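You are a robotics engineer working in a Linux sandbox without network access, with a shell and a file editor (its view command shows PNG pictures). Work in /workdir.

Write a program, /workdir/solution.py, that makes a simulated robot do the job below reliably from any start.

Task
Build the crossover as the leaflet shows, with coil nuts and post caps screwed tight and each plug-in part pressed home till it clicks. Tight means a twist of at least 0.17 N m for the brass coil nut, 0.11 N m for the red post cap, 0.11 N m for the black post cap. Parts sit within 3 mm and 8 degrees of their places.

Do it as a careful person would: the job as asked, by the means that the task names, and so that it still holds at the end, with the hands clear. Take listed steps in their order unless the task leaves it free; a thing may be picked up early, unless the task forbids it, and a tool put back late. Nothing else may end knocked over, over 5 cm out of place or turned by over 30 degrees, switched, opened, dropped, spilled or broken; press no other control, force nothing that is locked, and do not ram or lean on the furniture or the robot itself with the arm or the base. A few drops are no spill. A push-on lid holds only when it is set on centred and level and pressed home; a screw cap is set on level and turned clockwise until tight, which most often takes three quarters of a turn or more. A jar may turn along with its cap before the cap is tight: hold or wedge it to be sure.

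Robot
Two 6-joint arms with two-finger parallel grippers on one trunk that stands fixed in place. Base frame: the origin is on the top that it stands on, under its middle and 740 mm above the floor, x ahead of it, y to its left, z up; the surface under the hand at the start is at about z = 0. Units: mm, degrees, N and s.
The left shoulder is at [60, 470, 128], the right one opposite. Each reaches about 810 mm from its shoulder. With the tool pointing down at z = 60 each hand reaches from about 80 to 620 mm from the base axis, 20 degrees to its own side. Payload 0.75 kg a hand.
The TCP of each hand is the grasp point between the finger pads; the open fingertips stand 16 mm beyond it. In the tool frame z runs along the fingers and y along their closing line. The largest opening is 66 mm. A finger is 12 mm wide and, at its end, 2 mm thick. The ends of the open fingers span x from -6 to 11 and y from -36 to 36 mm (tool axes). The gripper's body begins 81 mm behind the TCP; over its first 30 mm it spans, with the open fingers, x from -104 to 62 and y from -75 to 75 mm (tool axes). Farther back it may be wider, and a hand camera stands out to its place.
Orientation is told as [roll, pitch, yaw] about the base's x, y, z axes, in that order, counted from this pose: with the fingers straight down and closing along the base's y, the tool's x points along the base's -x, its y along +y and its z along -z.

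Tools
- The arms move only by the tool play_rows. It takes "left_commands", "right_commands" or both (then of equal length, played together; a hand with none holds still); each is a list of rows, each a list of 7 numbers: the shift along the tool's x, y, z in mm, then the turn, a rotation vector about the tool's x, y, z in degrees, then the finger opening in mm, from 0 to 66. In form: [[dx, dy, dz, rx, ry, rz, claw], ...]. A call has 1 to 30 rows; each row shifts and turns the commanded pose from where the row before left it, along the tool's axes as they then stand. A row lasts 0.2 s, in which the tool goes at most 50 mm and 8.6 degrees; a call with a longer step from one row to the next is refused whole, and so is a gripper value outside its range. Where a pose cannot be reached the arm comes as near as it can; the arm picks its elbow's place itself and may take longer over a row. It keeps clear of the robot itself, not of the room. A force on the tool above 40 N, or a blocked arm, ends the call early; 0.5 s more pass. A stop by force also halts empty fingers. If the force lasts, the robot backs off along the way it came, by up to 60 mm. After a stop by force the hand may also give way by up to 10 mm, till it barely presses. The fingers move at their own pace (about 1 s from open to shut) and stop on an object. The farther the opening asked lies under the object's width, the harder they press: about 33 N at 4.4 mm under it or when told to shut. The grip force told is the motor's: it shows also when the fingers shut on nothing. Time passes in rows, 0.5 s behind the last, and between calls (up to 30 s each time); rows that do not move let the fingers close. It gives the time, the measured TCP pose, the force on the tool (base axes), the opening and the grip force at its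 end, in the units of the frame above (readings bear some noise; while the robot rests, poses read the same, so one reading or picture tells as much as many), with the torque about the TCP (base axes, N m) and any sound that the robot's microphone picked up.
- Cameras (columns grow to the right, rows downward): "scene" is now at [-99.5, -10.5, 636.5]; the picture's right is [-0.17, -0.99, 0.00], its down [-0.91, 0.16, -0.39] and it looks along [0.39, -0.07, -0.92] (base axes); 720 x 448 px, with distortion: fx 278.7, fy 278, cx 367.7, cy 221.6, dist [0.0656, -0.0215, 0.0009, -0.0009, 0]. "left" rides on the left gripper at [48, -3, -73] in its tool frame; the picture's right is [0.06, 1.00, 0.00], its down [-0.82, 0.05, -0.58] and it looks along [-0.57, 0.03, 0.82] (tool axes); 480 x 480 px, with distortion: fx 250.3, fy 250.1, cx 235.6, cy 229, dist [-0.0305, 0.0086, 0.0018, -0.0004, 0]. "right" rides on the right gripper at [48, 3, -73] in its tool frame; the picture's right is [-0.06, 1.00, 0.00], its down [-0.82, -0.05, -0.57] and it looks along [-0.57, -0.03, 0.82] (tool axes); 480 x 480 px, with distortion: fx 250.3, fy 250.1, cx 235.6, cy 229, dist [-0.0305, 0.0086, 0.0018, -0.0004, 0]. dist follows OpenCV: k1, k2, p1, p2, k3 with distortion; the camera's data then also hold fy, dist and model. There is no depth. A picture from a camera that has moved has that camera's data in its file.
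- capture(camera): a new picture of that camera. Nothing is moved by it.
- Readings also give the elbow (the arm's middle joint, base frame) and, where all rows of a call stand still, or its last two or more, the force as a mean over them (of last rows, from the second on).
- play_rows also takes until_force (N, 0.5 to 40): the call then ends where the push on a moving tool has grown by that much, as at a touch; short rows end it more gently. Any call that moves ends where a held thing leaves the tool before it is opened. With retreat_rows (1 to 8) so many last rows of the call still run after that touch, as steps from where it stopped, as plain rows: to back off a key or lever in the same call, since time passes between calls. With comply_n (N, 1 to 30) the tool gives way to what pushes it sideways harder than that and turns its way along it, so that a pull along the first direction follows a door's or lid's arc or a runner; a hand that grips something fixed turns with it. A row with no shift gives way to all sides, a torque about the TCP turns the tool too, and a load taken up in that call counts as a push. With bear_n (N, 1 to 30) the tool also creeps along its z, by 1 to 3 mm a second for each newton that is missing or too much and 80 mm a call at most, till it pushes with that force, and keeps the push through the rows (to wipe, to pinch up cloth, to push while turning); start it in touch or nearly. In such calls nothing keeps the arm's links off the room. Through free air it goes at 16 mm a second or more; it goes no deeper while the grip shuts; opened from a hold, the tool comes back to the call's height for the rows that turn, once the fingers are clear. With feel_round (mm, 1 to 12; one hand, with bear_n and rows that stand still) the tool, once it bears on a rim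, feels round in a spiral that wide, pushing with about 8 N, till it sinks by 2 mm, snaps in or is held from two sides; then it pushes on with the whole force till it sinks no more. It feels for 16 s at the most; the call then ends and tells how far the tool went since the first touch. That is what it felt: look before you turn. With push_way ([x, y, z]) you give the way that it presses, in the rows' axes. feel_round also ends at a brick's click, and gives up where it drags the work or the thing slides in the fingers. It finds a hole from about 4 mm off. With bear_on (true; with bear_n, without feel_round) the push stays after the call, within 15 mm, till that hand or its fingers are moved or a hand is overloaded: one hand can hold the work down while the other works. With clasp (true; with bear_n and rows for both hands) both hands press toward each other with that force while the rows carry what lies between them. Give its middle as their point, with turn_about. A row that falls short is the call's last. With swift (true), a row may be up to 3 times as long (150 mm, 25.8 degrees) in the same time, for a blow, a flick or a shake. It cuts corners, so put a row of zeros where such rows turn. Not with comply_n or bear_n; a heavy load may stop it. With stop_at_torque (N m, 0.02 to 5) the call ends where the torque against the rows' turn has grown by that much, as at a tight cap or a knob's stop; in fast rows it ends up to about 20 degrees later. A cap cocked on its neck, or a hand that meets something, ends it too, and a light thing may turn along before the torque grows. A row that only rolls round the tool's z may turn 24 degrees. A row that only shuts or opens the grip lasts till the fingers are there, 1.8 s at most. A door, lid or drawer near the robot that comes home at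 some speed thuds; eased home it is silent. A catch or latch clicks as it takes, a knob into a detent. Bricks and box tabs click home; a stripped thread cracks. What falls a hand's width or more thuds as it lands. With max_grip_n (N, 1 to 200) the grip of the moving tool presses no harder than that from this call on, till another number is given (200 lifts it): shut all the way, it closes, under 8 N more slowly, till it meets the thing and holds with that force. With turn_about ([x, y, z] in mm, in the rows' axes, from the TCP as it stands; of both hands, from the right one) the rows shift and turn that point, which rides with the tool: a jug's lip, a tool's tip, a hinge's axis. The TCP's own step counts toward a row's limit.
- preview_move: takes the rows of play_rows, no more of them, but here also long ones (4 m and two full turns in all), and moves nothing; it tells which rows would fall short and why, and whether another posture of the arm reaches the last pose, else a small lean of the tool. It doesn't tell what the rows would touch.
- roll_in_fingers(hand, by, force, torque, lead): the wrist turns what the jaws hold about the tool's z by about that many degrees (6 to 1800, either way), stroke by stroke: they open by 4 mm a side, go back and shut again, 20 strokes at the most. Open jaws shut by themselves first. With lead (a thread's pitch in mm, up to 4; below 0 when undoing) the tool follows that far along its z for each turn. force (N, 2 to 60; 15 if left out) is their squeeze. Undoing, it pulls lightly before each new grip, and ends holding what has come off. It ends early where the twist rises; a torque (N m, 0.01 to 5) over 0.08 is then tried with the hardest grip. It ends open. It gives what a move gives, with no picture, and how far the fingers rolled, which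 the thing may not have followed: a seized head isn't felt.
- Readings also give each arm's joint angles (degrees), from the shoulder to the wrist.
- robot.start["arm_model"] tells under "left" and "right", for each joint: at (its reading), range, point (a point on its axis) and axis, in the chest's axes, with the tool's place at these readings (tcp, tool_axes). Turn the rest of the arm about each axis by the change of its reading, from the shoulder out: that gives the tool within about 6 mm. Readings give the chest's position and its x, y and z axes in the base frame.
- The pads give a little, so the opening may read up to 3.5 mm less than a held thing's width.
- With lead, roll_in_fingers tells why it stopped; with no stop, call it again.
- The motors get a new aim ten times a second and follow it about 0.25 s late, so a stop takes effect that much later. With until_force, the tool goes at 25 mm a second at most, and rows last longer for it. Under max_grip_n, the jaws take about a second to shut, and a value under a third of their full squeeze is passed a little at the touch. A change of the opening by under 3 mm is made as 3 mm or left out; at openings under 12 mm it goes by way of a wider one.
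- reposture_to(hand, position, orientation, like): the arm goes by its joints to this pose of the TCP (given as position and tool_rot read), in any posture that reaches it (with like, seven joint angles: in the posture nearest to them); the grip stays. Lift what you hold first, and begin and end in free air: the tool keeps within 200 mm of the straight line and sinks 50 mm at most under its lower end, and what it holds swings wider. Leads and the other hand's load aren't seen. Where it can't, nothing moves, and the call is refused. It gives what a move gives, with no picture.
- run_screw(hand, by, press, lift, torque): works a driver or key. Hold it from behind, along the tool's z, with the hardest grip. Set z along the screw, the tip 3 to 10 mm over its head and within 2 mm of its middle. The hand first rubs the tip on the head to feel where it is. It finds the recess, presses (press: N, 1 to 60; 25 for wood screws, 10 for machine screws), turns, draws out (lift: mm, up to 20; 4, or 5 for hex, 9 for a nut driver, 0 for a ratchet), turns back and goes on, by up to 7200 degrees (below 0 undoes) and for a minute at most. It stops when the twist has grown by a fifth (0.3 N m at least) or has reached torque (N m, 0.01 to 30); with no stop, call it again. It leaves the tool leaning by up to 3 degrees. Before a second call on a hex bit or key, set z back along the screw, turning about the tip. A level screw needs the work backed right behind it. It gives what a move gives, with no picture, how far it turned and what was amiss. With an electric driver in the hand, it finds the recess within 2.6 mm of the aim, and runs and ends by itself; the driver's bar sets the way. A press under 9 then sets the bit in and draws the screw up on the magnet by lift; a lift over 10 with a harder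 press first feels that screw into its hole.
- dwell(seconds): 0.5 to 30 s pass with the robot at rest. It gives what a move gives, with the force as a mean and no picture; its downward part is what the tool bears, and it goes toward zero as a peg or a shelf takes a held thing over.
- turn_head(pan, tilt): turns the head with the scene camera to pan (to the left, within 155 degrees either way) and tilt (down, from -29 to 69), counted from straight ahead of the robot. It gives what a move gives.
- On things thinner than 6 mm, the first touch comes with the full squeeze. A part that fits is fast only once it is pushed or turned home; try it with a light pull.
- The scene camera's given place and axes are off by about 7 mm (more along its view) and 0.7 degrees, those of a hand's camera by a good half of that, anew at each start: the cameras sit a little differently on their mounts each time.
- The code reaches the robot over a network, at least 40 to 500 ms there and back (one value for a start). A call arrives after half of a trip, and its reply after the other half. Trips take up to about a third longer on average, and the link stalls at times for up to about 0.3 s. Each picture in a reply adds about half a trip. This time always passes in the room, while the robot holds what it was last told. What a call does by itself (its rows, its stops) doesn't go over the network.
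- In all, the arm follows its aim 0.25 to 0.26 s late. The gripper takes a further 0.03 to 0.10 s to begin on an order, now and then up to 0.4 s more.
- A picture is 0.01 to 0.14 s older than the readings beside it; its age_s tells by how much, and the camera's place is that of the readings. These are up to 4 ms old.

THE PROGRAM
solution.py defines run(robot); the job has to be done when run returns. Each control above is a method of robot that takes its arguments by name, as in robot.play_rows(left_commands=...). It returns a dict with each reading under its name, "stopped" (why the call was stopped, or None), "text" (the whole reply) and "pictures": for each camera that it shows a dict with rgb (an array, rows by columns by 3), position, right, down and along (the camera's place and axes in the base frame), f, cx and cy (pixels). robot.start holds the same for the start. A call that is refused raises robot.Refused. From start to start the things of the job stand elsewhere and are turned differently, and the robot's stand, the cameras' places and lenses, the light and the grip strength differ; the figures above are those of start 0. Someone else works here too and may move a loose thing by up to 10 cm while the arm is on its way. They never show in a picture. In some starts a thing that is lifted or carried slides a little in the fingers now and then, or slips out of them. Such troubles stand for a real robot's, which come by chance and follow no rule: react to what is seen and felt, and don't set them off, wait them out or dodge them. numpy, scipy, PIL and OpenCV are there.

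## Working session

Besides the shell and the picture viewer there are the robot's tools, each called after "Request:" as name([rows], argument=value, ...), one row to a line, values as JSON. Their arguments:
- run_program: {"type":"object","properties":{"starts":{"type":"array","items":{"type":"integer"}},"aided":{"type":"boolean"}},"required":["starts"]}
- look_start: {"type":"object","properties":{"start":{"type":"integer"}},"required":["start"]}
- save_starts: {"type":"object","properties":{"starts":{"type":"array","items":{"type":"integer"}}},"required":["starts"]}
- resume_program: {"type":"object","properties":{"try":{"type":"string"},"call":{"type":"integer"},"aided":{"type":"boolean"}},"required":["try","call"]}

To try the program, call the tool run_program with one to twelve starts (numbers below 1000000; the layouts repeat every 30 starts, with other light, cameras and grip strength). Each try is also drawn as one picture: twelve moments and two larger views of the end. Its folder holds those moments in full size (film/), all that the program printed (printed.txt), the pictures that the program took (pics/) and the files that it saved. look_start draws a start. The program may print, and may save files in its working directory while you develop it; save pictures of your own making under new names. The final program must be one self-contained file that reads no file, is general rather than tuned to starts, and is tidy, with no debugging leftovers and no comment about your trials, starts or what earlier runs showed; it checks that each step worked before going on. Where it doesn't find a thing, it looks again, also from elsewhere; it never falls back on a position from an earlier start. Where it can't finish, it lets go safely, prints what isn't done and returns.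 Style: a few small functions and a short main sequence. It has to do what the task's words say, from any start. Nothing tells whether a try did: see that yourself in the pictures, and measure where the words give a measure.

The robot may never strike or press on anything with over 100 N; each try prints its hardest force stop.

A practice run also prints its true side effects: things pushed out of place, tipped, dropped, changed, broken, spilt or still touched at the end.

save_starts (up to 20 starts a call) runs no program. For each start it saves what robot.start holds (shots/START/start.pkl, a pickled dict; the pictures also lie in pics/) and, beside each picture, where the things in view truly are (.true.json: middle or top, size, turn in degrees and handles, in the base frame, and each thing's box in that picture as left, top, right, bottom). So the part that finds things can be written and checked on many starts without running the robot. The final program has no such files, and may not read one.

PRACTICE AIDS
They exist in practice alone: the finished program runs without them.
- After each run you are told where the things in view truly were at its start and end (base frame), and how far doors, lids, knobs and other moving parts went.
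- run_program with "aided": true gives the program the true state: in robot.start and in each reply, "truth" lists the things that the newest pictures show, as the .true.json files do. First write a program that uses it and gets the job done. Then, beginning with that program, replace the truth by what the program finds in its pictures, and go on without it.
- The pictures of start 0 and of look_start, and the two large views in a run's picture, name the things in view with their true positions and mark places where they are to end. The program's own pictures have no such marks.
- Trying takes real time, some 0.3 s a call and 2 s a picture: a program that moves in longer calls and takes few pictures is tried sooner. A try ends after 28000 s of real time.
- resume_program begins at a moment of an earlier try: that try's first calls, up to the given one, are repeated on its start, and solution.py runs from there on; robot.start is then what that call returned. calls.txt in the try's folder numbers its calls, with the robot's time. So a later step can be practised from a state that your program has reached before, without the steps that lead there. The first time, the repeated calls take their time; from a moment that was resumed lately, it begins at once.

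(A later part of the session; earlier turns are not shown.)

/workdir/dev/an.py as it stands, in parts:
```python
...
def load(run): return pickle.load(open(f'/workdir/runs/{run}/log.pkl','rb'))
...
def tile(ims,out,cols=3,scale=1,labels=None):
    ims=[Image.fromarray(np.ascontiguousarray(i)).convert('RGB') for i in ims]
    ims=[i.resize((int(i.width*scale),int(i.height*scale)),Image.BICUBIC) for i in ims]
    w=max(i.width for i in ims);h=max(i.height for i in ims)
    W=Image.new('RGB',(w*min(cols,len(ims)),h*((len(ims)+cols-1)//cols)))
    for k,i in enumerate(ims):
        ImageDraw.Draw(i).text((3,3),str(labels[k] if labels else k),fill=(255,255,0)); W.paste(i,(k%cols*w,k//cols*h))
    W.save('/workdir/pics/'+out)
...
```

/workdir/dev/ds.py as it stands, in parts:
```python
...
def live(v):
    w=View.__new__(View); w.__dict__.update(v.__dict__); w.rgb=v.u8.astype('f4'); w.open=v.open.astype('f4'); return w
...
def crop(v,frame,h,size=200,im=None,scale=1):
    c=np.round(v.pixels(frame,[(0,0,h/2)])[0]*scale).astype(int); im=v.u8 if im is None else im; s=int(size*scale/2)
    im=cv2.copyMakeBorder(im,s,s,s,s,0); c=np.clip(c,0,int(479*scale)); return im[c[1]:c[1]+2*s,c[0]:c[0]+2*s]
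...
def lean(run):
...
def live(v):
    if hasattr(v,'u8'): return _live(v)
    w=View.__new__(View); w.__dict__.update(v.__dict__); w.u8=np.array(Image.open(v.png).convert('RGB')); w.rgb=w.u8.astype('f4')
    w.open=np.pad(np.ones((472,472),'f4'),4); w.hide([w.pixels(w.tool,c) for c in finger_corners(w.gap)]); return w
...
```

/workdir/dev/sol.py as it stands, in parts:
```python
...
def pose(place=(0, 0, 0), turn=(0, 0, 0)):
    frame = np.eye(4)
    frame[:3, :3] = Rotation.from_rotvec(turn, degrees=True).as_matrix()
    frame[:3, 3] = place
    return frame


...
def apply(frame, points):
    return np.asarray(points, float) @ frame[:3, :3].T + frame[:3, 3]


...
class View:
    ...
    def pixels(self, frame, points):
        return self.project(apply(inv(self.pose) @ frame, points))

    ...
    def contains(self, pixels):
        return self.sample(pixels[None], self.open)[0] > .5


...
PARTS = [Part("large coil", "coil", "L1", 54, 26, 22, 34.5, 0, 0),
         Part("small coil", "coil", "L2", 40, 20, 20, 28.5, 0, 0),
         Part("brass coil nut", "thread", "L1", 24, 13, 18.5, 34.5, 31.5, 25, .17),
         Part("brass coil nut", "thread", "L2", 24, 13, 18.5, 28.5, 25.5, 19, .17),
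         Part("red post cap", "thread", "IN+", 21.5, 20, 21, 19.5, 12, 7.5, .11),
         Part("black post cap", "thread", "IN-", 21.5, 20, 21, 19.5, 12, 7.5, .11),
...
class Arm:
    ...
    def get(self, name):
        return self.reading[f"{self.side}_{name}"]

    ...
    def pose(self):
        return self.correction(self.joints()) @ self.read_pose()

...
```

```bash
cd /workdir; grep -n -B22 -A32 "went wrong" runs/031_start89/printed.txt | cut -c1-210; grep -n "slip_in.*False" runs/031_start89/printed.txt; grep -h "MARK" runs/031_start89/printed.txt; grep -h "sight whole" runs/031_start89/printed.txt | cut -c1-150
```

```text
4-MARK L1coil 29 t=57
5-[31]          search whole 0.84 err [ 2.3  0.6 -0.8] tilt 0
6-[31]     search large coil/L1 -> l [355.6 322.3   5.    0.    0.    0. ]
7-[33]          refit whole 0.84 err [ 1.7  0.1 -0.4] tilt 0
8-[36]          refit whole 0.83 err [1.3 0.2 0.4] tilt 0
9-[39]          refit whole 0.83 err [1.5 0.3 0.4] tilt 0
10-[40]      grasp l large coil/L1 -> None [ -0.8   0.   21.8   0.  180.    0. ]
11-[43]          sight whole 0.75 slide [ 0.2  0.  -5.   0.  -1.   0. ] held err [1.4 0.3 4.5] tilt 1 gap 53.5
12-[45]          sight whole 0.75 slide [ 0.  0. -0.  0. -0.  0.] held err [ 0.8 -0.8 -0.6] tilt 1 gap 53.5
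13-[51]        press 3 off [ 0.57  1.14 -2.74] F [2.5, -2.1, 0.4]
14-[51]      slip_in l -> True
15-[51]     engage l large coil/L1 -> None
16-[52]        press 3 off [ 0.59  1.06 -1.38] F [2.4, -1.8, 3.7]
17-[55]    install large coil/L1 -> True
18-MARK L2coil 55 t=104
19-[57]          search whole 0.84 err [ 1.8 -0.7 -0.7] tilt 0
20-[57]     search small coil/L2 -> l [355.  232.9   5.    0.    0.   -0. ]
21-[59]          refit whole 0.84 err [1.  0.1 0. ] tilt 0
22-[62]          refit whole 0.84 err [0.7 0.2 0.3] tilt 0
23-[66]          refit whole 0.84 err [0.8 0.2 0.6] tilt 0
24-[67]      grasp l small coil/L2 -> None [   1.     0.    20.4   -0.  -179.8   -0. ]
25-[69]      ** travel ['stopped in row 5 (left hand): the held thing left the tool; the commanded pose is now the measured one']
26:A step went wrong: stopped in row 5 (left hand): the held thing left the tool; the commanded pose is now the measured one.
27-[74]     free_hands small coil/L2 -> None
28-[80]          search whole 0.84 err [ 3.6 -2.2 -4.2] tilt 0
29-[80]     search small coil/L2 -> l [356.8 230.4   0.    0.    0.   -0. ]
30-[82]          refit whole 0.72 err [ 1.4 -0.3 -4. ] tilt 0
31-[86]          refit whole 0.68 err [ 1.8 -0.2 -3.8] tilt 0
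32-[94]          refit whole 0.62 err [ 3.3 -0.4 -4.1] tilt 0
33-[95]      grasp l small coil/L2 -> None [  -0.5    0.    22.    -0.  -179.8   -0. ]
34-[98]          sight whole 0.72 slide [-0.9  0.   4.4  0.  -3.   0. ] held err [ 3.  -0.1 -5.1] tilt 2 gap 39.2
35-[101]        press 2 off [-0.07  0.77 -0.89] F [0.2, -1.4, 5.0]
36-[104]     set_down l small coil/L2 -> None
37-[107]          refit whole 0.84 err [-0.1 -0.1 -0.2] tilt 0
38-[110]          refit whole 0.83 err [-0.  -0.1 -0.1] tilt 0
39-[118]          refit whole 0.83 err [0.  0.7 0.1] tilt 0
40-[119]      grasp r small coil/L2 -> None [ -0.8   0.   20.8   0.  179.8   0. ]
41-[122]          sight whole 0.76 slide [ 0.5  0.  -1.4  0.  -1.2  0. ] held err [ 0.7 -0.1  0.9] tilt 0 gap 39.2
42-[124]          sight whole 0.76 slide [ 0.7  0.  -1.5  0.  -1.4  0. ] held err [0.3 0.3 0.9] tilt 1 gap 39.2
43-[132]        press 3 off [ 0.12 -0.64 -3.43] F [0.9, -0.1, 1.0]
44-[132]      slip_in r -> True
45-[132]     engage r small coil/L2 -> None
46-[133]        press 3 off [ 0.31 -0.65  0.36] F [-0.3, -0.2, 13.1]
47-[136]    install small coil/L2 -> True
48-MARK L1thread 136 t=256
49-[139]          search whole 0.85 err [ 0.1  0.5 -0.2] tilt 0
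50-[139]     search brass coil nut/L1 -> l [283.4 319.2   5.    0.    0.    0. ]
51-[141]          refit whole 0.84 err [ 0.4  1.1 -0.3] tilt 0
52-[144]          refit whole 0.84 err [ 0.5  0.5 -0.4] tilt 0
53-[150]          refit whole 0.80 err [ 0.6  1.1 -0.3] tilt 0
54-[151]      grasp l brass coil nut/L1 -> None [  -0.3    0.    18.6   -0.  -179.9   -0. ]
55-[154]          sight whole 0.47 slide [-0.2  0.  -1.   0.  -3.4  0. ] held err [ 0.5 -0.3 -1.1] tilt 0 gap 23.8
56-[156]          sight whole 0.50 slide [  0.6   0.  -17.9   0.    5.2   0. ] held err [-0.1  0.9 -0.4] tilt 0 gap 23.8
57-          board 0.74 0.29 moved [-0.85 -0.88  0.01  0.08] vs truth [-1.04  0.55]
58-[159]        press 3 off [0.35 0.23 1.89] F [1.0, -1.7, 2.8]
220:[487]      slip_in r -> False
240:[527]      slip_in r -> False
244:[537]      slip_in r -> False
MARK L1coil 29 t=57
MARK L2coil 55 t=104
MARK L1thread 136 t=256
MARK L2thread 236 t=447
MARK IN+thread 348 t=665
MARK IN-thread 403 t=773
MARK C1plug 456 t=878
MARK C2plug 501 t=967
MARK C3plug 554 t=1070
MARK R1plug 586 t=1134
MARK R2plug 615 t=1192
MARK F1plug 646 t=1252
[43]          sight whole 0.75 slide [ 0.2  0.  -5.   0.  -1.   0. ] held err [1.4 0.3 4.5] tilt 1 gap 53.5
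[45]          sight whole 0.75 slide [ 0.  0. -0.  0. -0.  0.] held err [ 0.8 -0.8 -0.6] tilt 1 gap 53.5
[98]          sight whole 0.72 slide [-0.9  0.   4.4  0.  -3.   0. ] held err [ 3.  -0.1 -5.1] tilt 2 gap 39.2
[122]          sight whole 0.76 slide [ 0.5  0.  -1.4  0.  -1.2  0. ] held err [ 0.7 -0.1  0.9] tilt 0 gap 39.2
[124]          sight whole 0.76 slide [ 0.7  0.  -1.5  0.  -1.4  0. ] held err [0.3 0.3 0.9] tilt 1 gap 39.2
[154]          sight whole 0.47 slide [-0.2  0.  -1.   0.  -3.4  0. ] held err [ 0.5 -0.3 -1.1] tilt 0 gap 23.8
[156]          sight whole 0.50 slide [  0.6   0.  -17.9   0.    5.2   0. ] held err [-0.1  0.9 -0.4] tilt 0 gap 23.8
[250]          sight whole 0.52 slide [-0.8  0.   1.   0.  -6.5  0. ] held err [-0.2 -0.1 -0.7] tilt 1 gap 23.8
[277]          sight whole 0.48 slide [ 0.3  0.  -1.9  0.  -3.2  0. ] held err [-1.   0.3  1.1] tilt 1 gap 23.8
[279]          sight whole 0.44 slide [-1.2  0.   0.2  0.  -0.5  0. ] held err [-0.4  0.4  0.9] tilt 0 gap 23.8
[362]          sight whole 0.62 slide [ 0.6  0.  -0.7  0.   3.   0. ] held err [-1.3  0.  -0.6] tilt 0 gap 20.9
[364]          sight whole 0.64 slide [ 0.1  0.  -0.1  0.   3.9  0. ] held err [-1.1  0.5 -0.2] tilt 0 gap 20.9
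[415]          sight whole 0.57 slide [ 0.   0.  -0.4  0.   3.6  0. ] held err [-0.5 -0.  -0.5] tilt 1 gap 20.0
[417]          sight whole 0.54 slide [-1.   0.   0.8  0.   4.7  0. ] held err [-0.6 -0.  -0. ] tilt 0 gap 20.0
[472]          sight whole 0.56 slide [-0.3 -0.   1.2  0.   0.1  1.7] held err [ 0.3  1.  -0.9] yaw -2 tilt 3 gap 19.4
[474]          sight whole 0.57 slide [ 0.1 -0.  -0.1  0.   0.  -0. ] held err [-0.5 -0.8 -0.3] yaw 1 tilt 1 gap 19.4
[488]          sight whole 0.61 slide [ 0.3 -0.  -0.1 -0.  -0.2  0. ] held err [-0.2  0.8 -0.1] yaw 1 tilt 1 gap 19.4
[513]          sight whole 0.56 slide [-0.2  0.   1.2  0.  -1.3  0. ] held err [-0.5  0.4 -1.5] yaw 0 tilt 1 gap 15.0
[515]          sight whole 0.50 slide [ 0.1  0.   1.   0.  -0.9  0. ] held err [ 0.   0.2 -2. ] yaw -0 tilt 1 gap 15.0
[528]          sight whole 0.53 slide [-0.4  0.   0.9  0.   1.2  0. ] held err [ 0.3  0.5 -1.9] yaw -0 tilt 1 gap 15.0
[538]          sight whole 0.54 slide [-0.3  0.   0.9  0.   1.1  0. ] held err [-0.6  1.1 -1.9] yaw -0 tilt 1 gap 15.0
[569]          sight whole 0.55 slide [ 0.   0.   1.3  0.  -0.3  0. ] held err [ 0.5  0.1 -1.1] yaw -0 tilt 2 gap 14.7
[571]          sight whole 0.50 slide [-0.2  0.   1.2  0.   0.6  0. ] held err [-0.3  0.5 -1.2] yaw -0 tilt 1 gap 14.7
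[598]          sight whole 0.65 slide [ 0.1  0.   0.9  0.  -0.7  0. ] held err [-0.   0.5 -0.6] yaw -0 tilt 1 gap 14.7
[600]          sight whole 0.60 slide [ 0.2  0.   0.9  0.  -1.2  0. ] held err [-0.6  0.8 -0.7] yaw -0 tilt 1 gap 14.7
[630]          sight whole 0.62 slide [ 0.7  0.   0.9  0.  -3.3  0. ] held err [-0.1  0.7 -1.1] yaw 1 tilt 0 gap 14.7
[632]          sight whole 0.50 slide [ 0.6  0.   0.7  0.  -2.6  0. ] held err [ 0.3 -0.2 -0.7] yaw 0 tilt 0 gap 14.7
[660]          sight whole 0.61 slide [ 0.2  0.  -0.1  0.  -0.3  0. ] held err [ 0.   1.  -0.3] yaw -0 tilt 0 gap 14.7
[662]          sight whole 0.60 slide [ 0.7  0.  -0.1  0.  -0.4  0. ] held err [-0.3 -0.5 -0.3] yaw -0 tilt 0 gap 14.7
```

```bash
cd /workdir/dev; cp -r src src_v4
cat > n2.py <<'E'
from ds import *
ims=[];lab=[]
for s in (60,64,65,68):
    V=lean(f'030_start{s}')
    for part in PARTS[2:6]:
        seen=[]
        for v in V:
            for t in v.truth or []:
                if t['name']==part.name and t.get('tilt',0)>20:
                    c=apply(v.W,t['centre']); seen.append((norm(v.pose[:3,3]-c),v,c,t))
        if part.spot=='L2': continue
        k=0
        for d,v,c,t in sorted(seen,key=lambda x:x[0]):
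            w=live(v)
            if w.contains(w.pixels(np.eye(4),c+np.array([(0,0,0),(10,0,0),(-10,0,0),(0,10,0),(0,-10,0)]))).all():
                size=250*40/d; im=crop(w,pose(c),0,size); ims.append(cv2.resize((255*(im/255)**.7).astype('u1'),(200,200),interpolation=cv2.INTER_CUBIC)); lab.append(f'{s} d{d:.0f} tilt{t["tilt"]}'); k+=1
                if k==1: print(t)
                if k==8: break
tile(ims,'t1.png',8,1,lab)
print(pickle.load(open('/workdir/shots/0/start.pkl','rb'))['arm_model']['left'])
E
python3 n2.py
```

```text
{'name': 'black post cap', 'centre': [219.0, 253.0, 15.0], 'size': [22.0, 21.0, 20.0], 'yaw': -110.0, 'tilt': 90, 'foot_top_z': [5.0, 26.0]}
{'name': 'brass coil nut', 'centre': [216.0, 267.0, 17.0], 'size': [25.0, 24.0, 13.0], 'yaw': -144.0, 'tilt': 90, 'foot_top_z': [1.0, 32.0]}
{'name': 'brass coil nut', 'centre': [330.0, 172.0, 12.0], 'size': [25.0, 24.0, 13.0], 'yaw': 86.0, 'tilt': 90, 'foot_top_z': [-5.0, 29.0]}
{'name': 'red post cap', 'centre': [253.0, 216.0, 15.0], 'size': [22.0, 21.0, 20.0], 'yaw': 172.0, 'tilt': 90, 'foot_top_z': [1.0, 30.0]}
{'name': 'red post cap', 'centre': [293.0, 121.0, 10.0], 'size': [22.0, 21.0, 20.0], 'yaw': -2.0, 'tilt': 90, 'foot_top_z': [-3.0, 24.0]}
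{'at': [51.27, 13.81, 0.0, 68.89, 0.03, 97.95, 51.17], 'range': [[-175.0, 175.0], [-104.0, 70.0], [0.0, 0.0], [2.0, 178.0], [-175.0, 175.0], [-105.0, 126.0], [-175.0, 175.0]], 'point': [[60.0, 470.0, -48.0], [60.0, 470.0, 0.0], [60.0, 470.0, 0.0], [141.0, 369.0, 277.1], [265.1, 214.3, 302.6], [327.2, 136.9, 315.3], [326.4, 137.8, 210.5]], 'axis': [[0.0, 0.0, -1.0], [0.7801, 0.6257, 0.0], [0.0, 0.0, 0.0], [0.7801, 0.6257, 0.0], [-0.6206, 0.7738, -0.127], [0.7801, 0.6256, -0.0005], [0.0075, -0.0085, 0.9999]], 'slides': [False, False, False, False, False, False, False], 'tcp': [325.7, 138.6, 115.5], 'tool_axes': [[-1.0, 0.001, 0.0067], [0.0011, 1.0, 0.0085], [-0.0067, 0.0085, -0.9999]]}
```

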